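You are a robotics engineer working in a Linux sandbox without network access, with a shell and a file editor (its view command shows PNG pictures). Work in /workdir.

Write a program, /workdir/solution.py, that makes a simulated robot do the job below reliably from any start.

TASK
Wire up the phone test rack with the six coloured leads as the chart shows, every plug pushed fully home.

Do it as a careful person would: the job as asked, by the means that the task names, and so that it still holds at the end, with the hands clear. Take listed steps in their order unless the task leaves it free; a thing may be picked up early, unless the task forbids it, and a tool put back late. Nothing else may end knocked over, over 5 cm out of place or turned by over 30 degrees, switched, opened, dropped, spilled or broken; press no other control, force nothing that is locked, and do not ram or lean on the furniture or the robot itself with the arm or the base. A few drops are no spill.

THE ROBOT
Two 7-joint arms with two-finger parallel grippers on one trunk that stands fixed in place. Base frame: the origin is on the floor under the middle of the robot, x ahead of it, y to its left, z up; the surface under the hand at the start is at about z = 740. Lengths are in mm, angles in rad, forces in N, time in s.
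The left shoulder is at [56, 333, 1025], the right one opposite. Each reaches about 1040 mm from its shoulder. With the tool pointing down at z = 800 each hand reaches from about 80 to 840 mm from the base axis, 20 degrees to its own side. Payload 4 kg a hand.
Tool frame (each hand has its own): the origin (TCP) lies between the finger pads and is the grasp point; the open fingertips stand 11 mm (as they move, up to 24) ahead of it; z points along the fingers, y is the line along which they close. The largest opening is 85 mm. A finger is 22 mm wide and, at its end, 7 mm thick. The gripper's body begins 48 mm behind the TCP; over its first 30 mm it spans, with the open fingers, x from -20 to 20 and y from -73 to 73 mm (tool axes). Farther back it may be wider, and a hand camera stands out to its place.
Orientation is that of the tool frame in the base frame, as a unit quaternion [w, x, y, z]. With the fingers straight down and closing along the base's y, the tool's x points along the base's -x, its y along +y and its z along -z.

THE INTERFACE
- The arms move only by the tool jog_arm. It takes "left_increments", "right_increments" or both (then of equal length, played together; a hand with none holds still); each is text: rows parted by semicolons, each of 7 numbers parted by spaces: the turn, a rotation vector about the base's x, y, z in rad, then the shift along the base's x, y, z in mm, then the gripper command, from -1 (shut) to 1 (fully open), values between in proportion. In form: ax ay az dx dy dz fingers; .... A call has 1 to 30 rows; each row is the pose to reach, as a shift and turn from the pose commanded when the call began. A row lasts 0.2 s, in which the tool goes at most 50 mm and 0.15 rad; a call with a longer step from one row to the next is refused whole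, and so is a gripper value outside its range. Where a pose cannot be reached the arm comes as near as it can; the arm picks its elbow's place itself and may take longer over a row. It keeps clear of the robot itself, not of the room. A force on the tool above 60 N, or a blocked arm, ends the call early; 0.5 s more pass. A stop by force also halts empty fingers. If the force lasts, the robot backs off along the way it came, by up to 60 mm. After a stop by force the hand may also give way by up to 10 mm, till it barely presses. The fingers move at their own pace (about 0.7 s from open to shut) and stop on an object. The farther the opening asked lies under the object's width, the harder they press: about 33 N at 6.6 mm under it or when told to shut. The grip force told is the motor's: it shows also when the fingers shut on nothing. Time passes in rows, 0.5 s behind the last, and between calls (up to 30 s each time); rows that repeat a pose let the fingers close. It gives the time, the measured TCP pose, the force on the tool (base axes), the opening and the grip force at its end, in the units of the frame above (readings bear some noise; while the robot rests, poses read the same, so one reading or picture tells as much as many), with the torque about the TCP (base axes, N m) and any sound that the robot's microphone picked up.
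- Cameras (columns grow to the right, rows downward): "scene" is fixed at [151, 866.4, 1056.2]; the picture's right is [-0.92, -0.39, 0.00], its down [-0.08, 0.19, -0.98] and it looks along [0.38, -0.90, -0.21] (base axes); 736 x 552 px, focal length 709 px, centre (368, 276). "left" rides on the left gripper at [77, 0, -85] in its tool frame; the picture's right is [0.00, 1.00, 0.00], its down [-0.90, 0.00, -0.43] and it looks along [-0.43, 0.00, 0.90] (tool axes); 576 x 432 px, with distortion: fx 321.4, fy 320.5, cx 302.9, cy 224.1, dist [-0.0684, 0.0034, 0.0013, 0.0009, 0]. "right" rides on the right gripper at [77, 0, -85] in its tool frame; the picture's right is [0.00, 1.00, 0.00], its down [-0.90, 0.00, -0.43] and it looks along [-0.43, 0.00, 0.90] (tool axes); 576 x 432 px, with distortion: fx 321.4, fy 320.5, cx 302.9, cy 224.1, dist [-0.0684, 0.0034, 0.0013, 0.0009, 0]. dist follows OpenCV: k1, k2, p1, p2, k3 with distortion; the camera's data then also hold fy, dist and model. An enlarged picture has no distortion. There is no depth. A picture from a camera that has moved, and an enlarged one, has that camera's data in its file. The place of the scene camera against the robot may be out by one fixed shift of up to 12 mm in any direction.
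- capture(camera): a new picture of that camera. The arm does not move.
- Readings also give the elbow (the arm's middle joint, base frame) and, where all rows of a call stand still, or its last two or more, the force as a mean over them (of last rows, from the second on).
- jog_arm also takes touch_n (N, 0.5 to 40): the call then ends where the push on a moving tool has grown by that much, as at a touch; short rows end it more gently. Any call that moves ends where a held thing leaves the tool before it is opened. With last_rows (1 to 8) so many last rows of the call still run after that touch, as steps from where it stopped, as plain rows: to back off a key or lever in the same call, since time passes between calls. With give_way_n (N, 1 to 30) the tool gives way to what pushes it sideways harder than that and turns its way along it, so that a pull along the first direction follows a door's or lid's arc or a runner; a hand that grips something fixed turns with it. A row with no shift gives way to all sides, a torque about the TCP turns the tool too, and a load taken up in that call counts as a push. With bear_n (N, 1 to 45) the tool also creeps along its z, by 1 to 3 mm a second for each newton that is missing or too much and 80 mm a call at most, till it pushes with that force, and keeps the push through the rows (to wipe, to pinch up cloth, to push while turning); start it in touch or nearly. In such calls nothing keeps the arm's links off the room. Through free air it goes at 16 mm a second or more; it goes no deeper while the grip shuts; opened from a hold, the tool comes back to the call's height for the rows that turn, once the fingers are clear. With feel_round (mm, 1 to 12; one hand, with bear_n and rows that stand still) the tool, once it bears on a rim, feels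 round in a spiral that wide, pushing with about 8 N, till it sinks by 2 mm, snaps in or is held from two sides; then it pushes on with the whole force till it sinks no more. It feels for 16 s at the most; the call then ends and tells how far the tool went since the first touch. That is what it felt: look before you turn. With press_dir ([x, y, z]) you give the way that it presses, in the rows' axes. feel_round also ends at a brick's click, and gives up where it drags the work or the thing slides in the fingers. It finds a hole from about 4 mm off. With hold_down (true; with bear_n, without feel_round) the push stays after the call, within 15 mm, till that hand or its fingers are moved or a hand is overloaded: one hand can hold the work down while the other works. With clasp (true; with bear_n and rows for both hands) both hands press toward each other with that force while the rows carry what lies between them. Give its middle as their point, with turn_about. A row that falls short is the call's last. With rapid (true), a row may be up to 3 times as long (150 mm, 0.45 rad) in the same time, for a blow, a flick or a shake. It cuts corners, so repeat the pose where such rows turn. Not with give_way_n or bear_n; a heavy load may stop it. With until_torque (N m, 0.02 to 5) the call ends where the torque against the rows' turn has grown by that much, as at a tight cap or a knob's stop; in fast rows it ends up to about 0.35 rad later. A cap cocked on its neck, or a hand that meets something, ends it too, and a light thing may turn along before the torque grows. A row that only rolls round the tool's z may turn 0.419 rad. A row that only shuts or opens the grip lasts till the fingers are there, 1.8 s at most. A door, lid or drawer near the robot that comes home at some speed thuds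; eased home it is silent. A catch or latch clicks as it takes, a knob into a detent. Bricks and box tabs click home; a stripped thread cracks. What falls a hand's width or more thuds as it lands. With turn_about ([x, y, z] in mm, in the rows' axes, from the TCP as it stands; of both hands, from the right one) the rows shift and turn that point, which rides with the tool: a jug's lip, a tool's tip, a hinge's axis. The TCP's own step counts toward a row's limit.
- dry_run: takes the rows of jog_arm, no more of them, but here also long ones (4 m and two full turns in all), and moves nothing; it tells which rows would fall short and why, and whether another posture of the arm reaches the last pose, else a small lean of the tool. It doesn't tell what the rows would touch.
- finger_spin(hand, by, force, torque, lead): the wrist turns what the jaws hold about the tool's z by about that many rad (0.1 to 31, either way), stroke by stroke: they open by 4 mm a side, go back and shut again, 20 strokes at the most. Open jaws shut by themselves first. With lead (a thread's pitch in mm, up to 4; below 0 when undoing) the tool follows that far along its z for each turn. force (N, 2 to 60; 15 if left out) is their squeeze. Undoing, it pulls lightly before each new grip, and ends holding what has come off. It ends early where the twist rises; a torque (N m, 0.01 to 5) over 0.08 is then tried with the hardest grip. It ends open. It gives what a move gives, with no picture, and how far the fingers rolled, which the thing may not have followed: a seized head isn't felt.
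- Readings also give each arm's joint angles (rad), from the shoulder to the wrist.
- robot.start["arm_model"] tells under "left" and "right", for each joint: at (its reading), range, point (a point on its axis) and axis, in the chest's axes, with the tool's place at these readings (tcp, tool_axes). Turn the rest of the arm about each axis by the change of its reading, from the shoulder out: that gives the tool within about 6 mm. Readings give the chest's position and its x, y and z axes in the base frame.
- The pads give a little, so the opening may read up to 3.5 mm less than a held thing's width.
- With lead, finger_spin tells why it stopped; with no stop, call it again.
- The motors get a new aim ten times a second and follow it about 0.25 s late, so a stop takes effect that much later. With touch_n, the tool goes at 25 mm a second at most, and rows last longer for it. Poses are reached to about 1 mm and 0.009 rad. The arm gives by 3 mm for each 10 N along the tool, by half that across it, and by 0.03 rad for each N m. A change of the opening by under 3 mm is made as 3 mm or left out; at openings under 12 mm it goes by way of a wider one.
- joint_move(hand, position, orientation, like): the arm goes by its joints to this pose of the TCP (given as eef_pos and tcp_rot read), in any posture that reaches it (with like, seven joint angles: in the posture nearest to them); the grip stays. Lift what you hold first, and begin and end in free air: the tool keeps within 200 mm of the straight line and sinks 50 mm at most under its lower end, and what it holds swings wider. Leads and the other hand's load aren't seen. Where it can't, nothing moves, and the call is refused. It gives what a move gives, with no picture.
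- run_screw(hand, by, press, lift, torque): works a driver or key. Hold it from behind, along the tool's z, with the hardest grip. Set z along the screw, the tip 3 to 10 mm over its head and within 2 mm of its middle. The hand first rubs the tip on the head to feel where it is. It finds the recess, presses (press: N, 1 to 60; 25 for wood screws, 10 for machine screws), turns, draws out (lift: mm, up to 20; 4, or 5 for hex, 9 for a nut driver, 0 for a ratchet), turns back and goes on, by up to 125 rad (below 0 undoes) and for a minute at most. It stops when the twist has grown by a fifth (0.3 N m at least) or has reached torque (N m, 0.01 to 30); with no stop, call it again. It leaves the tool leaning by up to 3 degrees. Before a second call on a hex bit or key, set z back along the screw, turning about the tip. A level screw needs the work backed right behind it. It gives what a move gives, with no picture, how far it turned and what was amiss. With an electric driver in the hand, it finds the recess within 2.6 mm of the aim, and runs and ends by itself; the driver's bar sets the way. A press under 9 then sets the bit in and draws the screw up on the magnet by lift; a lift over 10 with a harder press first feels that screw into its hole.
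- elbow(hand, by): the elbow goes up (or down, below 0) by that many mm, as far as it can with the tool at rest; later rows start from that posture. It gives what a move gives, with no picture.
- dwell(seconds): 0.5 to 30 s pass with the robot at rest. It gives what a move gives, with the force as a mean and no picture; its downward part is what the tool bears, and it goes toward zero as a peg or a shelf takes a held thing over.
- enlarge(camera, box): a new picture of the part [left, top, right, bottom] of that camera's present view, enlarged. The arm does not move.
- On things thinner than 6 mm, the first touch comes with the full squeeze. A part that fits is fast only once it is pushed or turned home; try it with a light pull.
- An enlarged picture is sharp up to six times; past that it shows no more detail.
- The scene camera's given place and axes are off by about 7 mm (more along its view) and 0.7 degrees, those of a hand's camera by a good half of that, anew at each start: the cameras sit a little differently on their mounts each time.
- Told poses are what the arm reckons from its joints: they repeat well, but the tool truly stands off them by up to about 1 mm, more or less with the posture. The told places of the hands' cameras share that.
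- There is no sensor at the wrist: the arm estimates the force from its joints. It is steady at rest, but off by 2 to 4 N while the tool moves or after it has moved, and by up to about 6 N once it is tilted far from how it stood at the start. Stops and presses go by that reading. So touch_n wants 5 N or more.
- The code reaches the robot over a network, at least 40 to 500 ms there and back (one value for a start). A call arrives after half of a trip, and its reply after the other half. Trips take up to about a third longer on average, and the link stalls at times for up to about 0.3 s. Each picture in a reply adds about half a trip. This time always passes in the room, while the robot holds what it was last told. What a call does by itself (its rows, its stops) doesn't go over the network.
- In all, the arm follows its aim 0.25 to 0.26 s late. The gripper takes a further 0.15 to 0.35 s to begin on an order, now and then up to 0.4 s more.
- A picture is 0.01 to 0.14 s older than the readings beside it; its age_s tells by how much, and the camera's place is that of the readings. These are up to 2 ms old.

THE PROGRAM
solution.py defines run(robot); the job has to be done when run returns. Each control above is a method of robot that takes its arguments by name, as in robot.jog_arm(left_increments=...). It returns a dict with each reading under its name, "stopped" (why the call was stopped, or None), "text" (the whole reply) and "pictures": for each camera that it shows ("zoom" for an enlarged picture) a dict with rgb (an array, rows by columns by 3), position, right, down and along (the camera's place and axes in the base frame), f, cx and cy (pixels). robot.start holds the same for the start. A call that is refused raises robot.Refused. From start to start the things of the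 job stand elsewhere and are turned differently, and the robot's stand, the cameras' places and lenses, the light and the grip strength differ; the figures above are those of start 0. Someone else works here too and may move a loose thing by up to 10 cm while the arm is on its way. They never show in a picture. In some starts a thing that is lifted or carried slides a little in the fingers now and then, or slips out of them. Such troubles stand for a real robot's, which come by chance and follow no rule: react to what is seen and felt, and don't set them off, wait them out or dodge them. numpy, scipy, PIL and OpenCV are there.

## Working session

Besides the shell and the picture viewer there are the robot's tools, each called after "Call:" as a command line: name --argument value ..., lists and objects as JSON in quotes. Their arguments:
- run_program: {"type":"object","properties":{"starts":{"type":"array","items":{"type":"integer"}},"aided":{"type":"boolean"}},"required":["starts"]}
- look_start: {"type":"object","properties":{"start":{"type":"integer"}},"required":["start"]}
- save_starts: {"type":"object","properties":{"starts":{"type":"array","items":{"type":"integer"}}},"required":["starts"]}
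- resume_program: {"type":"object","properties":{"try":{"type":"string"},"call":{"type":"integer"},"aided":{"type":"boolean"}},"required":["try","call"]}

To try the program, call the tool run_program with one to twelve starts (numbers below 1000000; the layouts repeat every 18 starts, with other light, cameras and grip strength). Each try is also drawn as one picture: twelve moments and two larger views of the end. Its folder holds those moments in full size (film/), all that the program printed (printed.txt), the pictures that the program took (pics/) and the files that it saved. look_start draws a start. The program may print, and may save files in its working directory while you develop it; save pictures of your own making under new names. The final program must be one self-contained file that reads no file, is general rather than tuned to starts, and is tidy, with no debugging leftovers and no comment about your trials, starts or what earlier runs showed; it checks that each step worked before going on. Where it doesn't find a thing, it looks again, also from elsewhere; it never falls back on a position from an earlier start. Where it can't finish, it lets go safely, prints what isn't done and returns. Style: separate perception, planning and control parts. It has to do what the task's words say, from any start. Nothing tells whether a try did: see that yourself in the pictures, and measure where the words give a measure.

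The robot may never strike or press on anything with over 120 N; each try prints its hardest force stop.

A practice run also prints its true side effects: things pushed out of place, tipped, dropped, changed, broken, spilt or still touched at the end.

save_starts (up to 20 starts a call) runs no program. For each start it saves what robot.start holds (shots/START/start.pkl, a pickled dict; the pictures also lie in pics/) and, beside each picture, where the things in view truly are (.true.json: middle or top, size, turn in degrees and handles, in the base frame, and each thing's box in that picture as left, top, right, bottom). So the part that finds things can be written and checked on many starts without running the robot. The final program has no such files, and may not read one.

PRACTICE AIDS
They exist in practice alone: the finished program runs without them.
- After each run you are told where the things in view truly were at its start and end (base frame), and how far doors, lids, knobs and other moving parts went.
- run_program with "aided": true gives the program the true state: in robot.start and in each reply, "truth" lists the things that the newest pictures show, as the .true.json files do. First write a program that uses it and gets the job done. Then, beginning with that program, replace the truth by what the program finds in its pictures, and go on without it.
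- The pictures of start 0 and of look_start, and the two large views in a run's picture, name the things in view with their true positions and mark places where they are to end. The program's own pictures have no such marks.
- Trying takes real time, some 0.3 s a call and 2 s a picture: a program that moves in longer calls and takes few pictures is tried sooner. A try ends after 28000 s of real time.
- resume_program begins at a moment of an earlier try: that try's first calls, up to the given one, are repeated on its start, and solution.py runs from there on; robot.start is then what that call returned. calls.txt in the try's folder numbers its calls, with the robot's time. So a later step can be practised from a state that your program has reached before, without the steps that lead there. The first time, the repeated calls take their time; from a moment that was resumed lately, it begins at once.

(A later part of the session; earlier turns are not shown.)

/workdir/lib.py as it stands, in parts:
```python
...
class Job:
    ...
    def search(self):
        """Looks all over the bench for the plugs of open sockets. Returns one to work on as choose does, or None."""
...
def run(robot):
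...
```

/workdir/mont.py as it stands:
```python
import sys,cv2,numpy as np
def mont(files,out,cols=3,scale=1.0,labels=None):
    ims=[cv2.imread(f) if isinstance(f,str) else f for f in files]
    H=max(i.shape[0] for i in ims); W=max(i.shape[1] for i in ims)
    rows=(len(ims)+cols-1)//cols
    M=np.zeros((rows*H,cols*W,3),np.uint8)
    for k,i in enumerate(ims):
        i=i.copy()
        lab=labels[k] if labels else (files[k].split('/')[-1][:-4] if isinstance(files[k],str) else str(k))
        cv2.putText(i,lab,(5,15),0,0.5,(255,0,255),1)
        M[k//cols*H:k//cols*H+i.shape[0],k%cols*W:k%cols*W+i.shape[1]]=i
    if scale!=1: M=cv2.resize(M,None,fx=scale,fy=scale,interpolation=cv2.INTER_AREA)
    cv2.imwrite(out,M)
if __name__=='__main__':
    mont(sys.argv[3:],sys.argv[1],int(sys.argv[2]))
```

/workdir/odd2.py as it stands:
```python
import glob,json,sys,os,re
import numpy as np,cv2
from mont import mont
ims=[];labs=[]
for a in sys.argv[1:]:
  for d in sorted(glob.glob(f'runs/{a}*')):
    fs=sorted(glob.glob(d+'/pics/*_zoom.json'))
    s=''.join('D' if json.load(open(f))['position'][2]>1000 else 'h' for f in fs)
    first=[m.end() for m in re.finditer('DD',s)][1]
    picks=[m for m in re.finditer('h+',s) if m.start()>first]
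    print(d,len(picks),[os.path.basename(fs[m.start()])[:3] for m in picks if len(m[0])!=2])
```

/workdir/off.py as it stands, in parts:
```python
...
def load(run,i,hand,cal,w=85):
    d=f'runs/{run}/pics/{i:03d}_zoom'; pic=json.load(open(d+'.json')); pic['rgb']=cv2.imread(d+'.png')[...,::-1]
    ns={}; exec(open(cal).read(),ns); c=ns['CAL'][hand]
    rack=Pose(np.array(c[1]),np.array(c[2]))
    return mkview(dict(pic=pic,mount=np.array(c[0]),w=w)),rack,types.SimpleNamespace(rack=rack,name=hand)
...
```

Call:
run_program --starts '[91009,92018,97063,99081,103117,107153,98072,116234,106144,101099,100090,95045]'

```text
start 91009: the program ran to its end; ended at 527 s after 358 calls; force stops 0; side effects: none; picture: runs/048_start91009/film.png
truly, at the start (base frame, mm): black lead middle [363.0, 264.0, 742.0]; black barrel plug middle [467.0, 230.0, 745.0], turned -122.0 degrees; black barrel plug middle [440.0, 186.0, 745.0], turned -122.0 degrees; blue lead middle [451.0, 138.0, 742.0]; blue slim plug middle [556.0, 114.0, 744.0], turned -117.0 degrees; blue wide plug middle [533.0, 67.0, 744.0], turned -117.0 degrees; red lead middle [452.0, -3.0, 742.0]; red slim plug middle [560.0, 2.0, 744.0], turned -101.0 degrees; red wide plug middle [551.0, -49.0, 744.0], turned -101.0 degrees; white lead middle [459.0, -127.0, 742.0]; white wide plug middle [568.0, -124.0, 744.0], turned -102.0 degrees; white slim plug middle [556.0, -175.0, 744.0], turned -102.0 degrees; yellow lead middle [399.0, -276.0, 742.0]; yellow wide plug middle [500.0, -238.0, 744.0], turned -83.0 degrees; yellow slim plug middle [505.0, -289.0, 744.0], turned -83.0 degrees; green lead middle [468.0, -327.0, 742.0]
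truly, at the end (base frame, mm): black lead middle [532.0, 153.0, 769.0]; black barrel plug middle [612.0, 282.0, 785.0], turned -90.0 degrees; black barrel plug middle [612.0, 26.0, 785.0], turned -90.0 degrees; blue lead middle [523.0, 87.0, 763.0]; blue slim plug middle [611.0, 192.0, 785.0], turned -90.0 degrees; blue wide plug middle [612.0, -20.0, 785.0], turned -90.0 degrees; red lead middle [515.0, 19.0, 763.0]; red slim plug middle [611.0, 102.0, 785.0], turned -90.0 degrees; red wide plug middle [612.0, -65.0, 785.0], turned -90.0 degrees; white lead middle [509.0, -141.0, 764.0]; white wide plug middle [612.0, -110.0, 785.0], turned -90.0 degrees; white slim plug middle [611.0, -171.0, 785.0], turned -90.0 degrees; yellow lead middle [509.0, -250.0, 764.0]; yellow wide plug middle [612.0, -217.0, 785.0], turned -90.0 degrees; yellow slim plug middle [611.0, -280.0, 785.0], turned -90.0 degrees; green lead middle [513.0, -389.0, 764.0]
All twelve plugs are home.

start 92018: the program ran to its end; ended at 611 s after 390 calls; force stops 0; side effects: none; picture: runs/048_start92018/film.png
truly, at the start (base frame, mm): black lead middle [290.0, 273.0, 742.0]; black barrel plug middle [382.0, 332.0, 745.0], turned -71.0 degrees; black barrel plug middle [399.0, 282.0, 745.0], turned -71.0 degrees; blue lead middle [336.0, 200.0, 742.0]; blue slim plug middle [439.0, 229.0, 744.0], turned -89.0 degrees; blue wide plug middle [442.0, 177.0, 744.0], turned -89.0 degrees; red lead middle [325.0, 66.0, 742.0]; red slim plug middle [432.0, 75.0, 744.0], turned -99.0 degrees; red wide plug middle [425.0, 23.0, 744.0], turned -99.0 degrees; white lead middle [282.0, -47.0, 742.0]; white wide plug middle [390.0, -28.0, 744.0], turned -83.0 degrees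; white slim plug middle [383.0, -67.0, 744.0], turned -87.0 degrees; yellow lead middle [300.0, -121.0, 742.0]; yellow wide plug middle [408.0, -131.0, 744.0], turned -110.0 degrees; yellow slim plug middle [390.0, -181.0, 744.0], turned -109.0 degrees; green lead middle [274.0, -207.0, 742.0]
truly, at the end (base frame, mm): black lead middle [382.0, 204.0, 767.0]; black barrel plug middle [462.0, 332.0, 785.0], turned -89.0 degrees; black barrel plug middle [462.0, 76.0, 785.0], turned -90.0 degrees; blue lead middle [373.0, 136.0, 764.0]; blue slim plug middle [461.0, 242.0, 785.0], turned -90.0 degrees; blue wide plug middle [462.0, 30.0, 785.0], turned -90.0 degrees; red lead middle [366.0, 65.0, 763.0]; red slim plug middle [461.0, 152.0, 785.0], turned -90.0 degrees; red wide plug middle [462.0, -15.0, 785.0], turned -90.0 degrees; white lead middle [359.0, -92.0, 765.0]; white wide plug middle [462.0, -60.0, 785.0], turned -90.0 degrees; white slim plug middle [461.0, -121.0, 785.0], turned -90.0 degrees; yellow lead middle [359.0, -200.0, 764.0]; yellow wide plug middle [462.0, -167.0, 785.0], turned -90.0 degrees; yellow slim plug middle [461.0, -230.0, 785.0], turned -90.0 degrees; green lead middle [359.0, -317.0, 764.0]
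All twelve plugs are home.

start 97063: the program ran to its end; ended at 586 s after 352 calls; force stops 0; side effects: none; picture: runs/048_start97063/film.png
truly, at the start (base frame, mm): black lead middle [377.0, 315.0, 742.0]; black barrel plug middle [465.0, 378.0, 745.0], turned -68.0 degrees; black barrel plug middle [485.0, 330.0, 745.0], turned -68.0 degrees; blue lead middle [402.0, 224.0, 742.0]; blue slim plug middle [506.0, 200.0, 744.0], turned -117.0 degrees; blue wide plug middle [484.0, 153.0, 744.0], turned -117.0 degrees; red lead middle [365.0, 93.0, 742.0]; red slim plug middle [473.0, 94.0, 744.0], turned -103.0 degrees; red wide plug middle [462.0, 43.0, 744.0], turned -103.0 degrees; white lead middle [432.0, -8.0, 742.0]; white wide plug middle [529.0, 41.0, 744.0], turned -77.0 degrees; white slim plug middle [540.0, -10.0, 744.0], turned -77.0 degrees; yellow lead middle [336.0, -127.0, 742.0]; yellow wide plug middle [435.0, -81.0, 744.0], turned -79.0 degrees; yellow slim plug middle [444.0, -132.0, 744.0], turned -79.0 degrees; green lead middle [350.0, -325.0, 742.0]
truly, at the end (base frame, mm): black lead middle [482.0, 253.0, 768.0]; black barrel plug middle [562.0, 382.0, 785.0], turned -90.0 degrees; black barrel plug middle [562.0, 126.0, 785.0], turned -90.0 degrees; blue lead middle [473.0, 187.0, 763.0]; blue slim plug middle [561.0, 292.0, 785.0], turned -90.0 degrees; blue wide plug middle [562.0, 80.0, 785.0], turned -90.0 degrees; red lead middle [465.0, 119.0, 763.0]; red slim plug middle [561.0, 202.0, 785.0], turned -90.0 degrees; red wide plug middle [562.0, 35.0, 784.0], turned -91.0 degrees; white lead middle [459.0, -41.0, 764.0]; white wide plug middle [562.0, -10.0, 785.0], turned -90.0 degrees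; white slim plug middle [561.0, -71.0, 785.0], turned -90.0 degrees; yellow lead middle [459.0, -150.0, 764.0]; yellow wide plug middle [562.0, -117.0, 785.0], turned -90.0 degrees; yellow slim plug middle [561.0, -180.0, 785.0], turned -90.0 degrees; green lead middle [459.0, -269.0, 764.0]
All twelve plugs are home.

start 99081: the program ran to its end; ended at 585 s after 355 calls; force stops 0; side effects: none; picture: runs/048_start99081/film.png
truly, at the start (base frame, mm): black lead middle [331.0, 181.0, 739.0]; black barrel plug middle [437.0, 219.0, 745.0], turned -74.0 degrees; black barrel plug middle [433.0, 179.0, 745.0], turned -77.0 degrees; blue lead middle [439.0, 90.0, 742.0]; blue slim plug middle [550.0, 103.0, 744.0], turned -92.0 degrees; blue wide plug middle [537.0, 53.0, 744.0], turned -99.0 degrees; red lead middle [464.0, -12.0, 743.0]; red slim plug middle [569.0, 15.0, 744.0], turned -82.0 degrees; red wide plug middle [568.0, -29.0, 744.0], turned -87.0 degrees; white lead middle [454.0, -66.0, 743.0]; white wide plug middle [561.0, -81.0, 744.0], turned -108.0 degrees; white slim plug middle [543.0, -129.0, 744.0], turned -111.0 degrees; yellow lead middle [380.0, -272.0, 742.0]; yellow wide plug middle [467.0, -207.0, 744.0], turned -68.0 degrees; yellow slim plug middle [486.0, -256.0, 744.0], turned -68.0 degrees; green lead middle [465.0, -351.0, 742.0]
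truly, at the end (base frame, mm): black lead middle [532.0, 152.0, 768.0]; black barrel plug middle [612.0, 282.0, 785.0], turned -90.0 degrees; black barrel plug middle [612.0, 26.0, 785.0], turned -90.0 degrees; blue lead middle [523.0, 86.0, 763.0]; blue slim plug middle [611.0, 192.0, 785.0], turned -90.0 degrees; blue wide plug middle [612.0, -20.0, 785.0], turned -90.0 degrees; red lead middle [517.0, 8.0, 764.0]; red slim plug middle [611.0, 102.0, 785.0], turned -90.0 degrees; red wide plug middle [612.0, -65.0, 785.0], turned -89.0 degrees; white lead middle [518.0, -106.0, 767.0]; white wide plug middle [612.0, -110.0, 784.0], turned -91.0 degrees; white slim plug middle [611.0, -171.0, 785.0], turned -90.0 degrees; yellow lead middle [509.0, -250.0, 764.0]; yellow wide plug middle [612.0, -217.0, 785.0], turned -90.0 degrees; yellow slim plug middle [611.0, -280.0, 785.0], turned -90.0 degrees; green lead middle [509.0, -369.0, 764.0]
All twelve plugs are home.

start 103117: the program ran to its end; ended at 560 s after 360 calls; force stops 0; side effects: none; picture: runs/048_start103117/film.png
truly, at the start (base frame, mm): black lead middle [380.0, 95.0, 743.0]; black barrel plug middle [490.0, 118.0, 745.0], turned -92.0 degrees; black barrel plug middle [483.0, 65.0, 745.0], turned -91.0 degrees; blue lead middle [449.0, 51.0, 742.0]; blue slim plug middle [556.0, 66.0, 744.0], turned -96.0 degrees; blue wide plug middle [552.0, 14.0, 744.0], turned -96.0 degrees; red lead middle [422.0, -56.0, 742.0]; red slim plug middle [530.0, -56.0, 744.0], turned -104.0 degrees; red wide plug middle [519.0, -107.0, 744.0], turned -104.0 degrees; white lead middle [442.0, -185.0, 742.0]; white wide plug middle [551.0, -180.0, 744.0], turned -101.0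 degrees; white slim plug middle [540.0, -231.0, 744.0], turned -101.0 degrees; yellow lead middle [427.0, -363.0, 743.0]; yellow wide plug middle [513.0, -293.0, 744.0], turned -61.0 degrees; yellow slim plug middle [530.0, -341.0, 744.0], turned -65.0 degrees; green lead middle [409.0, -424.0, 743.0]
truly, at the end (base frame, mm): black lead middle [531.0, 104.0, 768.0]; black barrel plug middle [612.0, 232.0, 785.0], turned -90.0 degrees; black barrel plug middle [612.0, -24.0, 785.0], turned -90.0 degrees; blue lead middle [523.0, 37.0, 763.0]; blue slim plug middle [611.0, 142.0, 785.0], turned -90.0 degrees; blue wide plug middle [612.0, -70.0, 785.0], turned -90.0 degrees; red lead middle [515.0, -31.0, 763.0]; red slim plug middle [611.0, 52.0, 785.0], turned -90.0 degrees; red wide plug middle [612.0, -114.0, 785.0], turned -90.0 degrees; white lead middle [509.0, -191.0, 765.0]; white wide plug middle [612.0, -160.0, 785.0], turned -90.0 degrees; white slim plug middle [611.0, -221.0, 785.0], turned -90.0 degrees; yellow lead middle [513.0, -322.0, 766.0]; yellow wide plug middle [612.0, -267.0, 785.0], turned -90.0 degrees; yellow slim plug middle [611.0, -330.0, 785.0], turned -90.0 degrees; green lead middle [510.0, -407.0, 765.0]
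All twelve plugs are home.

start 107153: the program ran to its end; ended at 536 s after 357 calls; force stops 0; side effects: none; picture: runs/048_start107153/film.png
truly, at the start (base frame, mm): black lead middle [417.0, 295.0, 744.0]; black barrel plug middle [507.0, 354.0, 745.0], turned -68.0 degrees; black barrel plug middle [525.0, 308.0, 746.0], turned -78.0 degrees; blue lead middle [453.0, 263.0, 742.0]; blue slim plug middle [561.0, 257.0, 744.0], turned -107.0 degrees; blue wide plug middle [546.0, 207.0, 744.0], turned -100.0 degrees; red lead middle [467.0, 124.0, 742.0]; red slim plug middle [567.0, 164.0, 744.0], turned -82.0 degrees; red wide plug middle [575.0, 113.0, 744.0], turned -82.0 degrees; white lead middle [423.0, -61.0, 742.0]; white wide plug middle [519.0, -8.0, 744.0], turned -76.0 degrees; white slim plug middle [530.0, -58.0, 744.0], turned -77.0 degrees; yellow lead middle [443.0, -99.0, 744.0]; yellow wide plug middle [549.0, -133.0, 744.0], turned -120.0 degrees; yellow slim plug middle [517.0, -175.0, 744.0], turned -119.0 degrees; green lead middle [480.0, -257.0, 742.0]
truly, at the end (base frame, mm): black lead middle [532.0, 253.0, 767.0]; black barrel plug middle [612.0, 382.0, 785.0], turned -90.0 degrees; black barrel plug middle [612.0, 126.0, 785.0], turned -90.0 degrees; blue lead middle [522.0, 185.0, 764.0]; blue slim plug middle [610.0, 292.0, 784.0], turned -89.0 degrees; blue wide plug middle [612.0, 80.0, 785.0], turned -90.0 degrees; red lead middle [516.0, 118.0, 763.0]; red slim plug middle [611.0, 202.0, 785.0], turned -90.0 degrees; red wide plug middle [612.0, 35.0, 785.0], turned -90.0 degrees; white lead middle [509.0, -42.0, 765.0]; white wide plug middle [612.0, -10.0, 785.0], turned -90.0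 degrees; white slim plug middle [611.0, -71.0, 785.0], turned -90.0 degrees; yellow lead middle [509.0, -150.0, 764.0]; yellow wide plug middle [612.0, -117.0, 785.0], turned -90.0 degrees; yellow slim plug middle [611.0, -180.0, 785.0], turned -90.0 degrees; green lead middle [509.0, -270.0, 764.0]
All twelve plugs are home.

start 98072: the program ran to its end; ended at 610 s after 360 calls; force stops 0; side effects: none; picture: runs/048_start98072/film.png
truly, at the start (base frame, mm): black lead middle [363.0, 267.0, 742.0]; black barrel plug middle [461.0, 314.0, 745.0], turned -78.0 degrees; black barrel plug middle [472.0, 263.0, 745.0], turned -78.0 degrees; blue lead middle [311.0, 115.0, 742.0]; blue slim plug middle [412.0, 152.0, 744.0], turned -84.0 degrees; blue wide plug middle [418.0, 100.0, 744.0], turned -84.0 degrees; red lead middle [427.0, 125.0, 744.0]; red slim plug middle [531.0, 147.0, 744.0], turned -93.0 degrees; red wide plug middle [530.0, 95.0, 744.0], turned -93.0 degrees; white lead middle [403.0, -58.0, 743.0]; white wide plug middle [504.0, -20.0, 744.0], turned -75.0 degrees; white slim plug middle [509.0, -57.0, 744.0], turned -78.0 degrees; yellow lead middle [415.0, -110.0, 742.0]; yellow wide plug middle [525.0, -123.0, 744.0], turned -106.0 degrees; yellow slim plug middle [503.0, -166.0, 744.0], turned -106.0 degrees; green lead middle [402.0, -336.0, 742.0]
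truly, at the end (base frame, mm): black lead middle [482.0, 253.0, 767.0]; black barrel plug middle [562.0, 382.0, 785.0], turned -90.0 degrees; black barrel plug middle [562.0, 126.0, 785.0], turned -90.0 degrees; blue lead middle [473.0, 185.0, 763.0]; blue slim plug middle [561.0, 292.0, 785.0], turned -90.0 degrees; blue wide plug middle [562.0, 80.0, 785.0], turned -90.0 degrees; red lead middle [465.0, 118.0, 762.0]; red slim plug middle [561.0, 202.0, 785.0], turned -90.0 degrees; red wide plug middle [562.0, 35.0, 785.0], turned -90.0 degrees; white lead middle [459.0, -41.0, 765.0]; white wide plug middle [562.0, -10.0, 785.0], turned -90.0 degrees; white slim plug middle [561.0, -71.0, 785.0], turned -90.0 degrees; yellow lead middle [459.0, -150.0, 764.0]; yellow wide plug middle [562.0, -117.0, 785.0], turned -90.0 degrees; yellow slim plug middle [561.0, -180.0, 785.0], turned -90.0 degrees; green lead middle [459.0, -269.0, 764.0]
All twelve plugs are home.

start 116234: the program ran to its end; ended at 560 s after 368 calls; force stops 0; side effects: none; picture: runs/048_start116234/film.png
truly, at the start (base frame, mm): black lead middle [363.0, 266.0, 742.0]; black barrel plug middle [461.0, 314.0, 745.0], turned -78.0 degrees; black barrel plug middle [472.0, 263.0, 745.0], turned -78.0 degrees; blue lead middle [311.0, 115.0, 742.0]; blue slim plug middle [412.0, 151.0, 744.0], turned -84.0 degrees; blue wide plug middle [418.0, 100.0, 744.0], turned -84.0 degrees; red lead middle [427.0, 124.0, 744.0]; red slim plug middle [531.0, 147.0, 744.0], turned -93.0 degrees; red wide plug middle [530.0, 95.0, 744.0], turned -93.0 degrees; white lead middle [403.0, -59.0, 743.0]; white wide plug middle [504.0, -20.0, 744.0], turned -75.0 degrees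; white slim plug middle [509.0, -57.0, 744.0], turned -78.0 degrees; yellow lead middle [415.0, -110.0, 742.0]; yellow wide plug middle [525.0, -123.0, 744.0], turned -106.0 degrees; yellow slim plug middle [503.0, -166.0, 744.0], turned -106.0 degrees; green lead middle [402.0, -336.0, 742.0]
truly, at the end (base frame, mm): black lead middle [482.0, 252.0, 767.0]; black barrel plug middle [562.0, 382.0, 784.0], turned -90.0 degrees; black barrel plug middle [562.0, 126.0, 785.0], turned -90.0 degrees; blue lead middle [473.0, 185.0, 763.0]; blue slim plug middle [561.0, 292.0, 785.0], turned -90.0 degrees; blue wide plug middle [562.0, 80.0, 785.0], turned -90.0 degrees; red lead middle [466.0, 118.0, 762.0]; red slim plug middle [561.0, 202.0, 785.0], turned -90.0 degrees; red wide plug middle [562.0, 35.0, 785.0], turned -90.0 degrees; white lead middle [459.0, -42.0, 764.0]; white wide plug middle [562.0, -10.0, 785.0], turned -90.0 degrees; white slim plug middle [561.0, -71.0, 785.0], turned -90.0 degrees; yellow lead middle [459.0, -150.0, 764.0]; yellow wide plug middle [562.0, -117.0, 785.0], turned -90.0 degrees; yellow slim plug middle [561.0, -180.0, 785.0], turned -90.0 degrees; green lead middle [458.0, -271.0, 764.0]
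All twelve plugs are home.

start 106144: the program ran to its end; ended at 656 s after 442 calls; force stops 0; side effects: none; picture: runs/048_start106144/film.png
truly, at the start (base frame, mm): black lead middle [259.0, 223.0, 742.0]; black barrel plug middle [359.0, 266.0, 745.0], turned -81.0 degrees; black barrel plug middle [368.0, 215.0, 745.0], turned -81.0 degrees; blue lead middle [372.0, 291.0, 743.0]; blue slim plug middle [479.0, 289.0, 744.0], turned -108.0 degrees; blue wide plug middle [464.0, 239.0, 744.0], turned -108.0 degrees; red lead middle [352.0, 91.0, 742.0]; red slim plug middle [452.0, 134.0, 744.0], turned -79.0 degrees; red wide plug middle [460.0, 85.0, 744.0], turned -83.0 degrees; white lead middle [319.0, 48.0, 743.0]; white wide plug middle [426.0, 21.0, 744.0], turned -117.0 degrees; white slim plug middle [398.0, -23.0, 744.0], turned -119.0 degrees; yellow lead middle [303.0, -128.0, 742.0]; yellow wide plug middle [411.0, -113.0, 744.0], turned -96.0 degrees; yellow slim plug middle [404.0, -165.0, 744.0], turned -96.0 degrees; green lead middle [337.0, -291.0, 742.0]
truly, at the end (base frame, mm): black lead middle [432.0, 254.0, 768.0]; black barrel plug middle [512.0, 382.0, 785.0], turned -89.0 degrees; black barrel plug middle [512.0, 126.0, 785.0], turned -90.0 degrees; blue lead middle [422.0, 184.0, 765.0]; blue slim plug middle [511.0, 292.0, 785.0], turned -89.0 degrees; blue wide plug middle [512.0, 80.0, 785.0], turned -90.0 degrees; red lead middle [416.0, 118.0, 763.0]; red slim plug middle [511.0, 202.0, 785.0], turned -90.0 degrees; red wide plug middle [512.0, 35.0, 785.0], turned -90.0 degrees; white lead middle [409.0, -42.0, 764.0]; white wide plug middle [512.0, -10.0, 785.0], turned -90.0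 degrees; white slim plug middle [511.0, -71.0, 785.0], turned -90.0 degrees; yellow lead middle [409.0, -150.0, 764.0]; yellow wide plug middle [512.0, -117.0, 785.0], turned -90.0 degrees; yellow slim plug middle [511.0, -180.0, 785.0], turned -90.0 degrees; green lead middle [409.0, -269.0, 764.0]
All twelve plugs are home.

start 101099: the program ran to its end; ended at 618 s after 385 calls; force stops 0; side effects: none; picture: runs/048_start101099/film.png
truly, at the start (base frame, mm): black lead middle [315.0, 205.0, 742.0]; black barrel plug middle [423.0, 218.0, 745.0], turned -97.0 degrees; black barrel plug middle [417.0, 167.0, 745.0], turned -97.0 degrees; blue lead middle [411.0, 155.0, 743.0]; blue slim plug middle [519.0, 151.0, 744.0], turned -107.0 degrees; blue wide plug middle [505.0, 101.0, 744.0], turned -107.0 degrees; red lead middle [439.0, 39.0, 744.0]; red slim plug middle [547.0, 60.0, 744.0], turned -93.0 degrees; red wide plug middle [541.0, 9.0, 744.0], turned -92.0 degrees; white lead middle [367.0, -10.0, 743.0]; white wide plug middle [467.0, -49.0, 744.0], turned -123.0 degrees; white slim plug middle [438.0, -91.0, 744.0], turned -126.0 degrees; yellow lead middle [357.0, -195.0, 742.0]; yellow wide plug middle [466.0, -189.0, 744.0], turned -100.0 degrees; yellow slim plug middle [455.0, -239.0, 744.0], turned -100.0 degrees; green lead middle [425.0, -372.0, 742.0]
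truly, at the end (base frame, mm): black lead middle [482.0, 204.0, 770.0]; black barrel plug middle [562.0, 332.0, 784.0], turned -89.0 degrees; black barrel plug middle [562.0, 76.0, 785.0], turned -90.0 degrees; blue lead middle [472.0, 140.0, 765.0]; blue slim plug middle [560.0, 240.0, 785.0], turned -84.0 degrees; blue wide plug middle [561.0, 31.0, 785.0], turned -94.0 degrees; red lead middle [466.0, 57.0, 765.0]; red slim plug middle [561.0, 152.0, 785.0], turned -89.0 degrees; red wide plug middle [562.0, -15.0, 785.0], turned -90.0 degrees; white lead middle [469.0, -58.0, 765.0]; white wide plug middle [562.0, -60.0, 785.0], turned -90.0 degrees; white slim plug middle [561.0, -121.0, 785.0], turned -90.0 degrees; yellow lead middle [459.0, -200.0, 764.0]; yellow wide plug middle [562.0, -167.0, 785.0], turned -90.0 degrees; yellow slim plug middle [561.0, -230.0, 785.0], turned -90.0 degrees; green lead middle [459.0, -319.0, 764.0]
All twelve plugs are home.

start 100090: the program ran to its end; ended at 873 s after 546 calls; force stops 0; side effects: none; picture: runs/048_start100090/film.png
truly, at the start (base frame, mm): black lead middle [408.0, 228.0, 742.0]; black barrel plug middle [517.0, 238.0, 745.0], turned -99.0 degrees; black barrel plug middle [509.0, 187.0, 745.0], turned -99.0 degrees; blue lead middle [324.0, 52.0, 742.0]; blue slim plug middle [422.0, 96.0, 744.0], turned -79.0 degrees; blue wide plug middle [433.0, 45.0, 744.0], turned -80.0 degrees; red lead middle [429.0, 48.0, 743.0]; red slim plug middle [524.0, 101.0, 744.0], turned -75.0 degrees; red wide plug middle [538.0, 51.0, 744.0], turned -75.0 degrees; white lead middle [410.0, -81.0, 742.0]; white wide plug middle [491.0, -8.0, 744.0], turned -62.0 degrees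; white slim plug middle [515.0, -55.0, 744.0], turned -62.0 degrees; yellow lead middle [312.0, -174.0, 742.0]; yellow wide plug middle [421.0, -185.0, 744.0], turned -110.0 degrees; yellow slim plug middle [402.0, -234.0, 744.0], turned -110.0 degrees; green lead middle [397.0, -351.0, 742.0]
truly, at the end (base frame, mm): black lead middle [483.0, 153.0, 765.0]; black barrel plug middle [562.0, 282.0, 784.0], turned -91.0 degrees; black barrel plug middle [562.0, 26.0, 785.0], turned -91.0 degrees; blue lead middle [475.0, 85.0, 760.0]; blue slim plug middle [561.0, 192.0, 785.0], turned -90.0 degrees; blue wide plug middle [562.0, -19.0, 785.0], turned -90.0 degrees; red lead middle [466.0, 15.0, 762.0]; red slim plug middle [561.0, 102.0, 785.0], turned -90.0 degrees; red wide plug middle [562.0, -64.0, 785.0], turned -90.0 degrees; white lead middle [459.0, -142.0, 764.0]; white wide plug middle [562.0, -110.0, 785.0], turned -90.0 degrees; white slim plug middle [561.0, -171.0, 785.0], turned -90.0 degrees; yellow lead middle [459.0, -250.0, 764.0]; yellow wide plug middle [562.0, -217.0, 785.0], turned -90.0 degrees; yellow slim plug middle [561.0, -280.0, 785.0], turned -90.0 degrees; green lead middle [459.0, -369.0, 764.0]
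All twelve plugs are home.

start 95045: the program ran to its end; ended at 589 s after 379 calls; force stops 0; side effects: none; picture: runs/048_start95045/film.png
truly, at the start (base frame, mm): black lead middle [416.0, 88.0, 742.0]; black barrel plug middle [495.0, 163.0, 745.0], turned -60.0 degrees; black barrel plug middle [521.0, 118.0, 745.0], turned -60.0 degrees; blue lead middle [472.0, -21.0, 744.0]; blue slim plug middle [552.0, 50.0, 744.0], turned -65.0 degrees; blue wide plug middle [578.0, 4.0, 745.0], turned -62.0 degrees; red lead middle [482.0, -26.0, 743.0]; red slim plug middle [586.0, -54.0, 744.0], turned -119.0 degrees; red wide plug middle [562.0, -100.0, 744.0], turned -118.0 degrees; white lead middle [446.0, -158.0, 742.0]; white wide plug middle [554.0, -149.0, 744.0], turned -99.0 degrees; white slim plug middle [545.0, -201.0, 744.0], turned -99.0 degrees; yellow lead middle [471.0, -237.0, 742.0]; yellow wide plug middle [579.0, -253.0, 744.0], turned -112.0 degrees; yellow slim plug middle [558.0, -301.0, 744.0], turned -112.0 degrees; green lead middle [383.0, -398.0, 742.0]
truly, at the end (base frame, mm): black lead middle [532.0, 104.0, 768.0]; black barrel plug middle [612.0, 232.0, 784.0], turned -89.0 degrees; black barrel plug middle [612.0, -24.0, 785.0], turned -90.0 degrees; blue lead middle [524.0, 31.0, 762.0]; blue slim plug middle [611.0, 142.0, 785.0], turned -90.0 degrees; blue wide plug middle [612.0, -70.0, 785.0], turned -90.0 degrees; red lead middle [535.0, -43.0, 770.0]; red slim plug middle [611.0, 52.0, 785.0], turned -89.0 degrees; red wide plug middle [612.0, -115.0, 785.0], turned -90.0 degrees; white lead middle [509.0, -192.0, 764.0]; white wide plug middle [612.0, -160.0, 785.0], turned -90.0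 degrees; white slim plug middle [611.0, -221.0, 785.0], turned -90.0 degrees; yellow lead middle [509.0, -300.0, 764.0]; yellow wide plug middle [612.0, -267.0, 785.0], turned -90.0 degrees; yellow slim plug middle [611.0, -330.0, 785.0], turned -90.0 degrees; green lead middle [509.0, -419.0, 764.0]
All twelve plugs are home.
```

```bash
cd /workdir && cat > tail.py <<'E'
import cv2,glob,os,json,sys
from mont import mont
d,lo,hi,only=sys.argv[1],int(sys.argv[2]),int(sys.argv[3]),len(sys.argv)>4
fs=[f for f in sorted(glob.glob(f'runs/{d}/pics/*_zoom.png')) if lo<=int(os.path.basename(f)[:3])<=hi and (not only or json.load(open(f[:-3]+'json'))['position'][2]>1000)]
mont([cv2.resize(cv2.imread(f),(320,240),interpolation=cv2.INTER_AREA) for f in fs],sys.argv[4] if only else 'v/a.png',6,1,[os.path.basename(f)[:3] for f in fs])
E
python odd2.py 048 | grep -v '12 \[\]'; python tail.py 048_start101099 355 424; python tail.py 048_start100090 225 600 v/b.png
```

```text
runs/048_start100090 18 ['263', '361', '429', '443', '481']
runs/048_start101099 13 ['375']
runs/048_start106144 15 ['312', '364', '378']
runs/048_start92018 14 ['056', '272']
```

View /workdir/v/a.png

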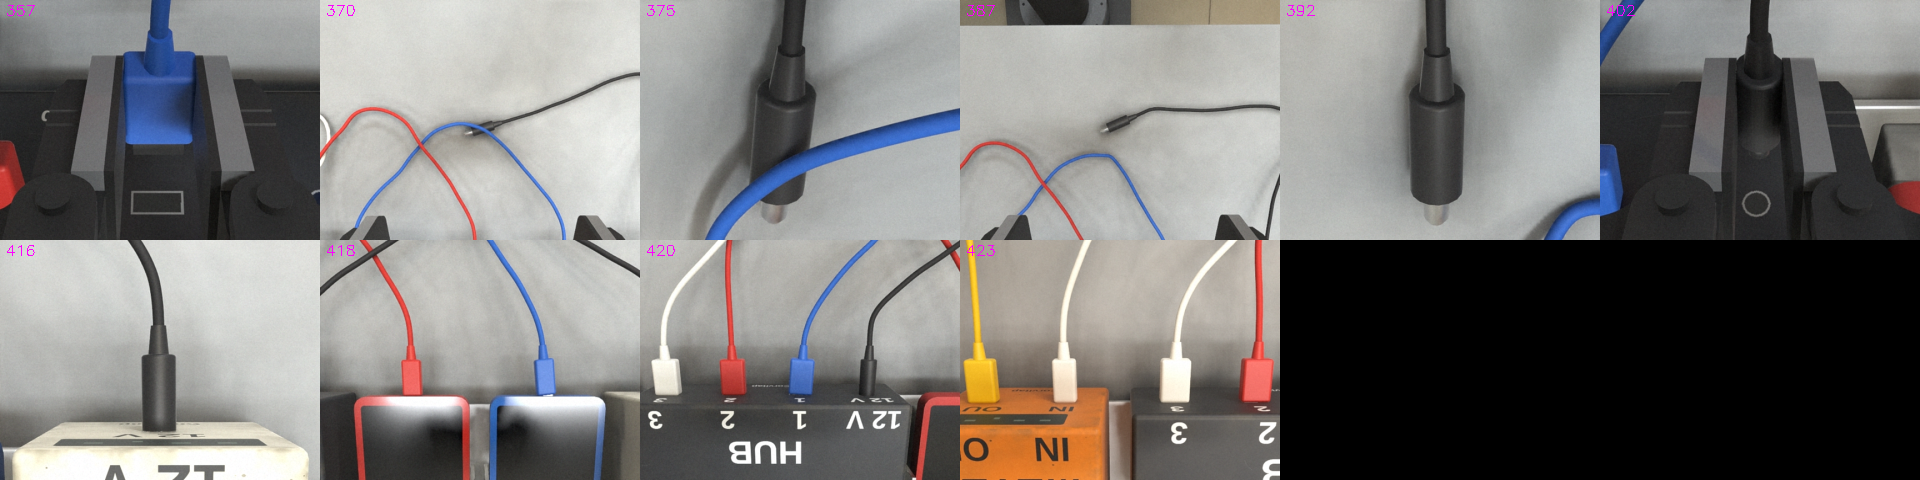

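View /workdir/v/b.png

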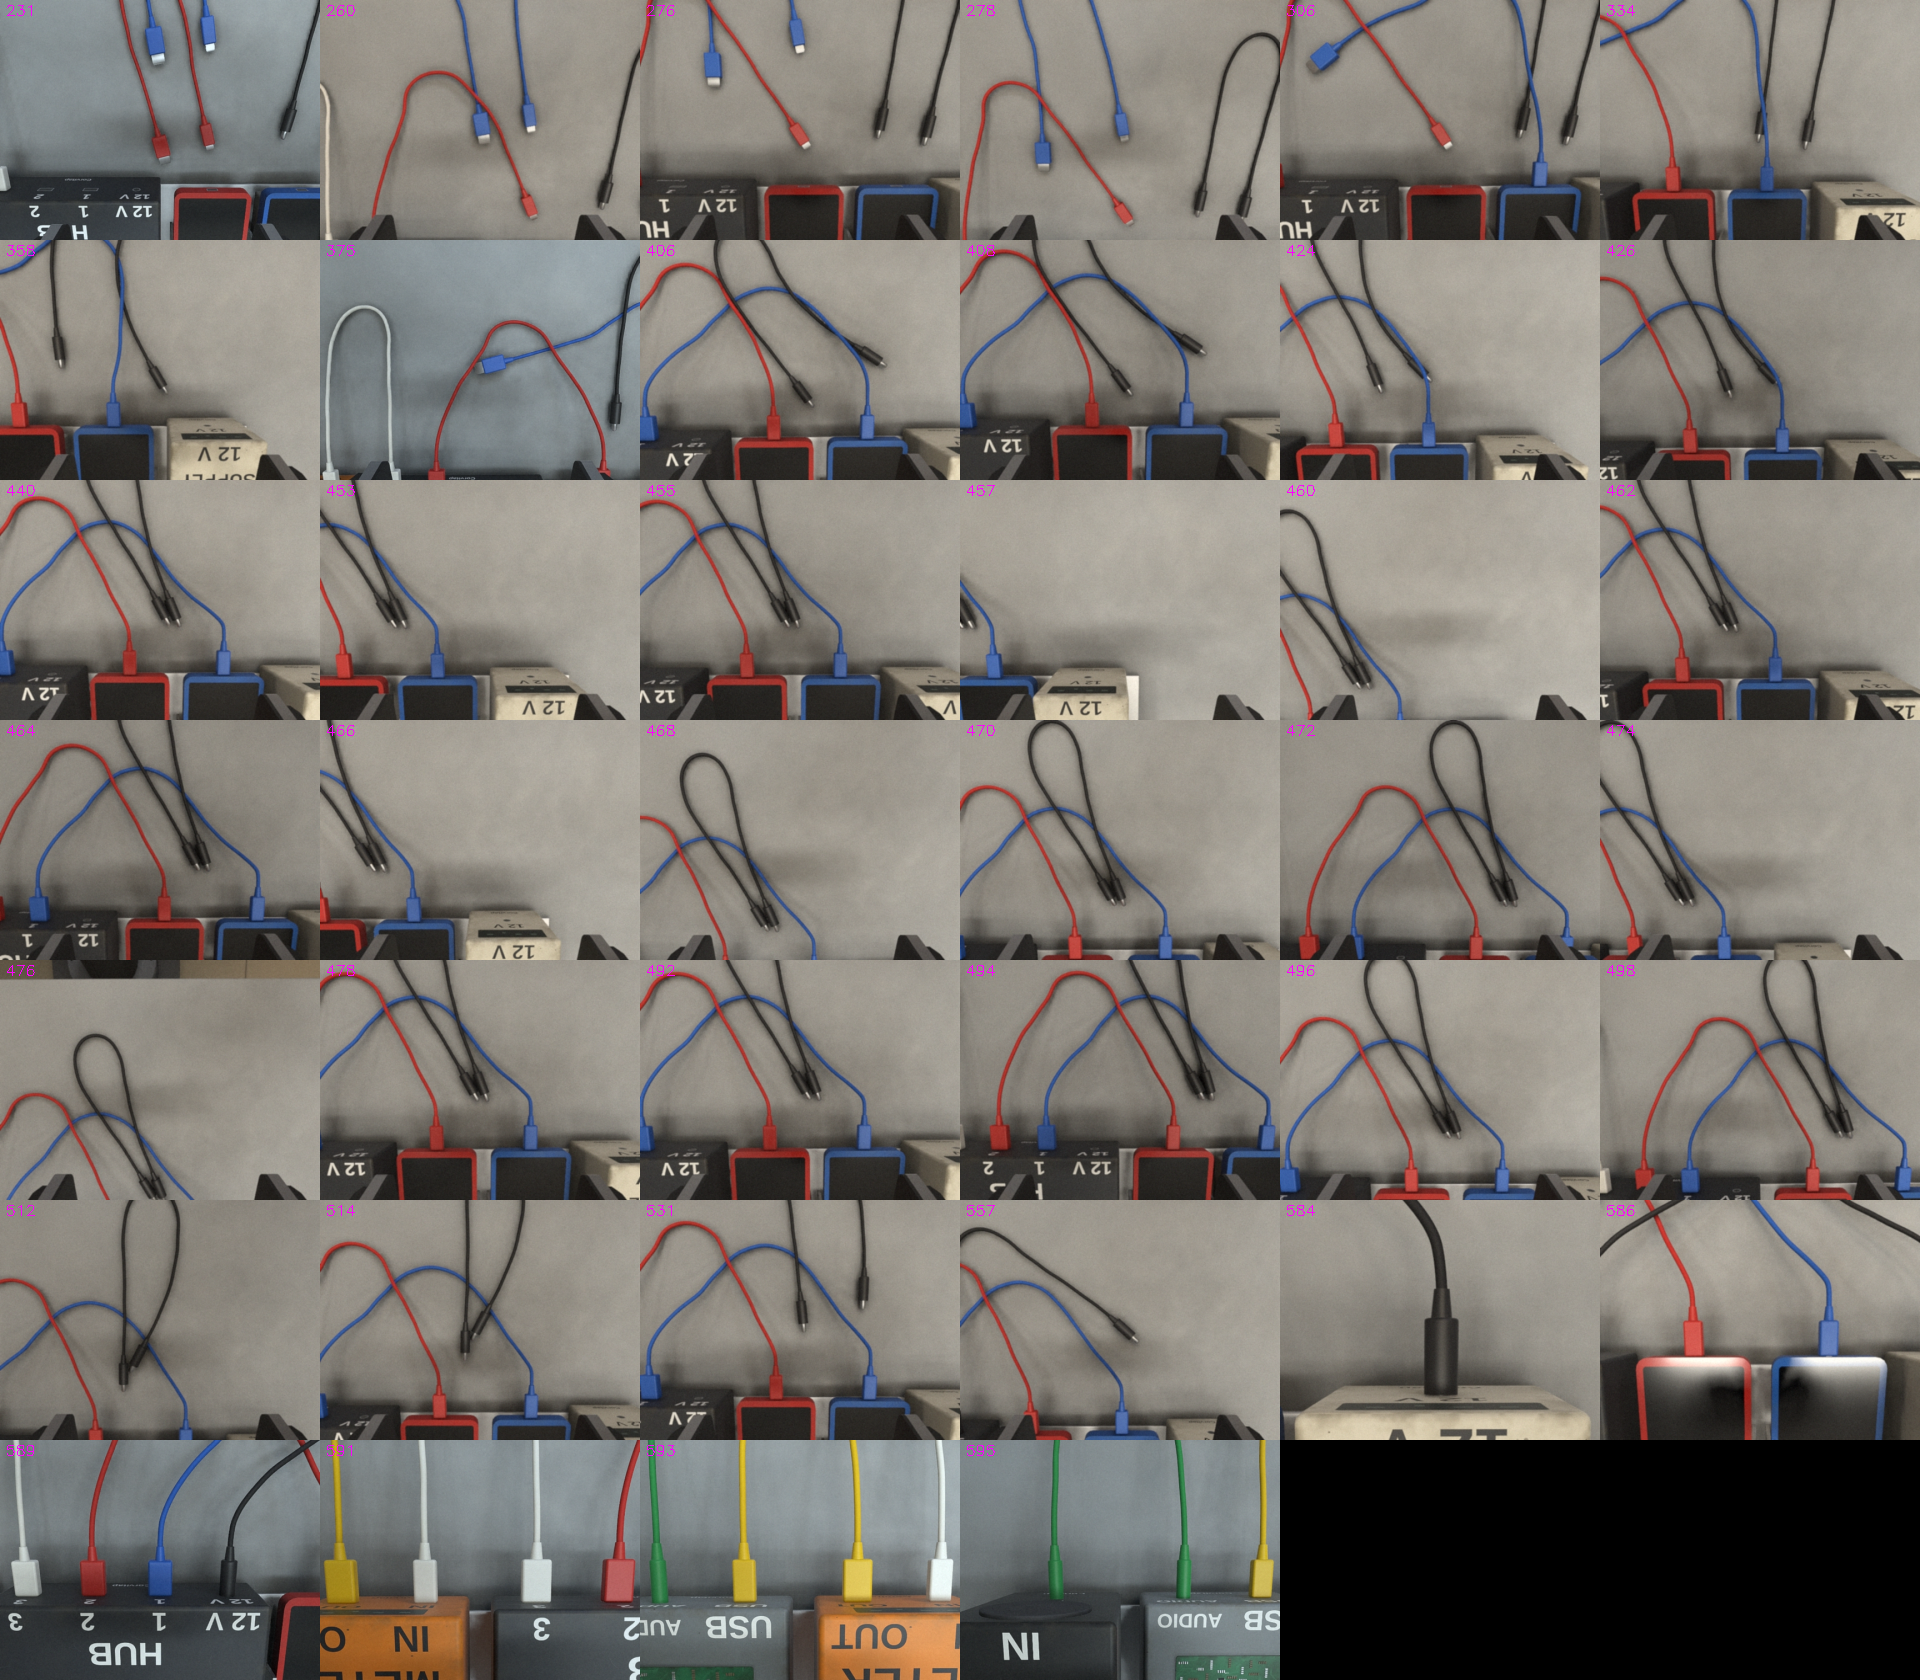

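```bash
cd /workdir && python - <<'E'
import glob,re,os,subprocess,numpy as np,collections
ds=[os.path.basename(d) for d in sorted(glob.glob('runs/0[34]*')+glob.glob('runs/02[0-9]*')) if os.path.exists(d+'/dbg.txt')]
rows=[];tugs=[]
for l in subprocess.run(['python','brief.py',*ds],capture_output=True,text=True).stdout.splitlines():
    m=re.match(r'^\w+ .*? \[\s*(\S+)\s+(\S+)',l)
    if not m: continue
    if 'TUG' in l:
        t=re.search(r'TUG \[(.*?)\] \S+ \w+ \[(.*?)\] t(\S+?)/',l)
        if t: tugs.append((np.linalg.norm([float(x) for x in t[2].split()])>0,'ASIDE' in l))
        continue
    o=re.search(r'off\[(-?\d+), (-?\d+)\]',l); t=re.search(r' t(\S+?)/(\S+)',l)
    if o and t: rows.append((float(m[1]),np.hypot(int(o[1]),int(o[2])),'SNAP' in l,float(t[2])))
R=np.array(rows)
for lo,hi in((-300,-120),(-120,-95),(-95,-70),(-70,0)):
  for a,b in((0,9),(9,17),(17,99)):
    s=R[(R[:,0]>=lo)&(R[:,0]<hi)&(R[:,1]>a)&(R[:,1]<=b)]
    if len(s): print(f'x {lo}..{hi} off {a}-{b}: n={len(s)} snap={int(s[:,2].sum())} landed high={(s[:,3]>1.8).sum()}')
print(collections.Counter(tugs))
Y=collections.defaultdict(list)
for d in ds:
    rows={}
    for l in open(f'runs/{d}/dbg.txt'):
        m=re.match(r' seated (.*) (\S+) \[(.*?)\] rpy \[(.*?)\]',l)
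        if m and float(m[2])>0.35: rows[m[1]]=(abs(float(m[4].split()[2])),float(m[3].split()[0]))
    for n,v in rows.items(): Y[n].append(v)
for n,v in Y.items(): print(n,len(v),sorted(a for a,b in v)[-4:],sorted(b for a,b in v)[:3])
E
```

```text
x -300..-120 off 0-9: n=8 snap=3 landed high=2
x -300..-120 off 9-17: n=19 snap=7 landed high=11
x -300..-120 off 17-99: n=13 snap=4 landed high=5
x -120..-95 off 0-9: n=9 snap=5 landed high=1
x -120..-95 off 9-17: n=19 snap=15 landed high=3
x -120..-95 off 17-99: n=9 snap=6 landed high=2
x -95..-70 off 0-9: n=6 snap=6 landed high=0
x -95..-70 off 9-17: n=15 snap=9 landed high=4
x -95..-70 off 17-99: n=11 snap=9 landed high=0
x -70..0 off 0-9: n=26 snap=14 landed high=10
x -70..0 off 9-17: n=10 snap=4 landed high=5
x -70..0 off 17-99: n=11 snap=7 landed high=3
Counter({(np.True_, True): 14, (np.True_, False): 12, (np.False_, True): 11, (np.False_, False): 1})
supply 70 [1.3, 1.9, 2.5, 2.6] [-1.7, -0.8, -0.8]
blue phone 70 [1.3, 1.5, 2.4, 4.6] [-1.1, -0.9, -0.4]
red phone 70 [1.0, 1.0, 1.5, 1.7] [-0.6, -0.5, -0.4]
hub 12 V 71 [1.1, 2.0, 2.2, 2.6] [-1.0, -0.5, -0.4]
hub 1 70 [0.7, 0.7, 1.0, 2.7] [-1.3, -0.8, -0.6]
hub 2 70 [0.7, 0.9, 0.9, 2.1] [-0.9, -0.7, -0.6]
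hub 3 71 [0.8, 0.9, 1.0, 1.3] [-1.0, -0.9, -0.9]
meter in 71 [0.4, 0.4, 0.5, 0.7] [-0.8, -0.7, -0.7]
meter out 71 [0.8, 0.8, 0.9, 1.1] [-0.6, -0.5, -0.4]
jig USB 71 [0.3, 0.4, 0.5, 0.5] [-0.9, -0.6, -0.5]
jig audio 71 [0.4, 0.6, 0.7, 0.8] [-0.7, -0.6, -0.3]
speaker 71 [0.4, 0.4, 0.5, 0.7] [-0.7, -0.6, -0.4]
```

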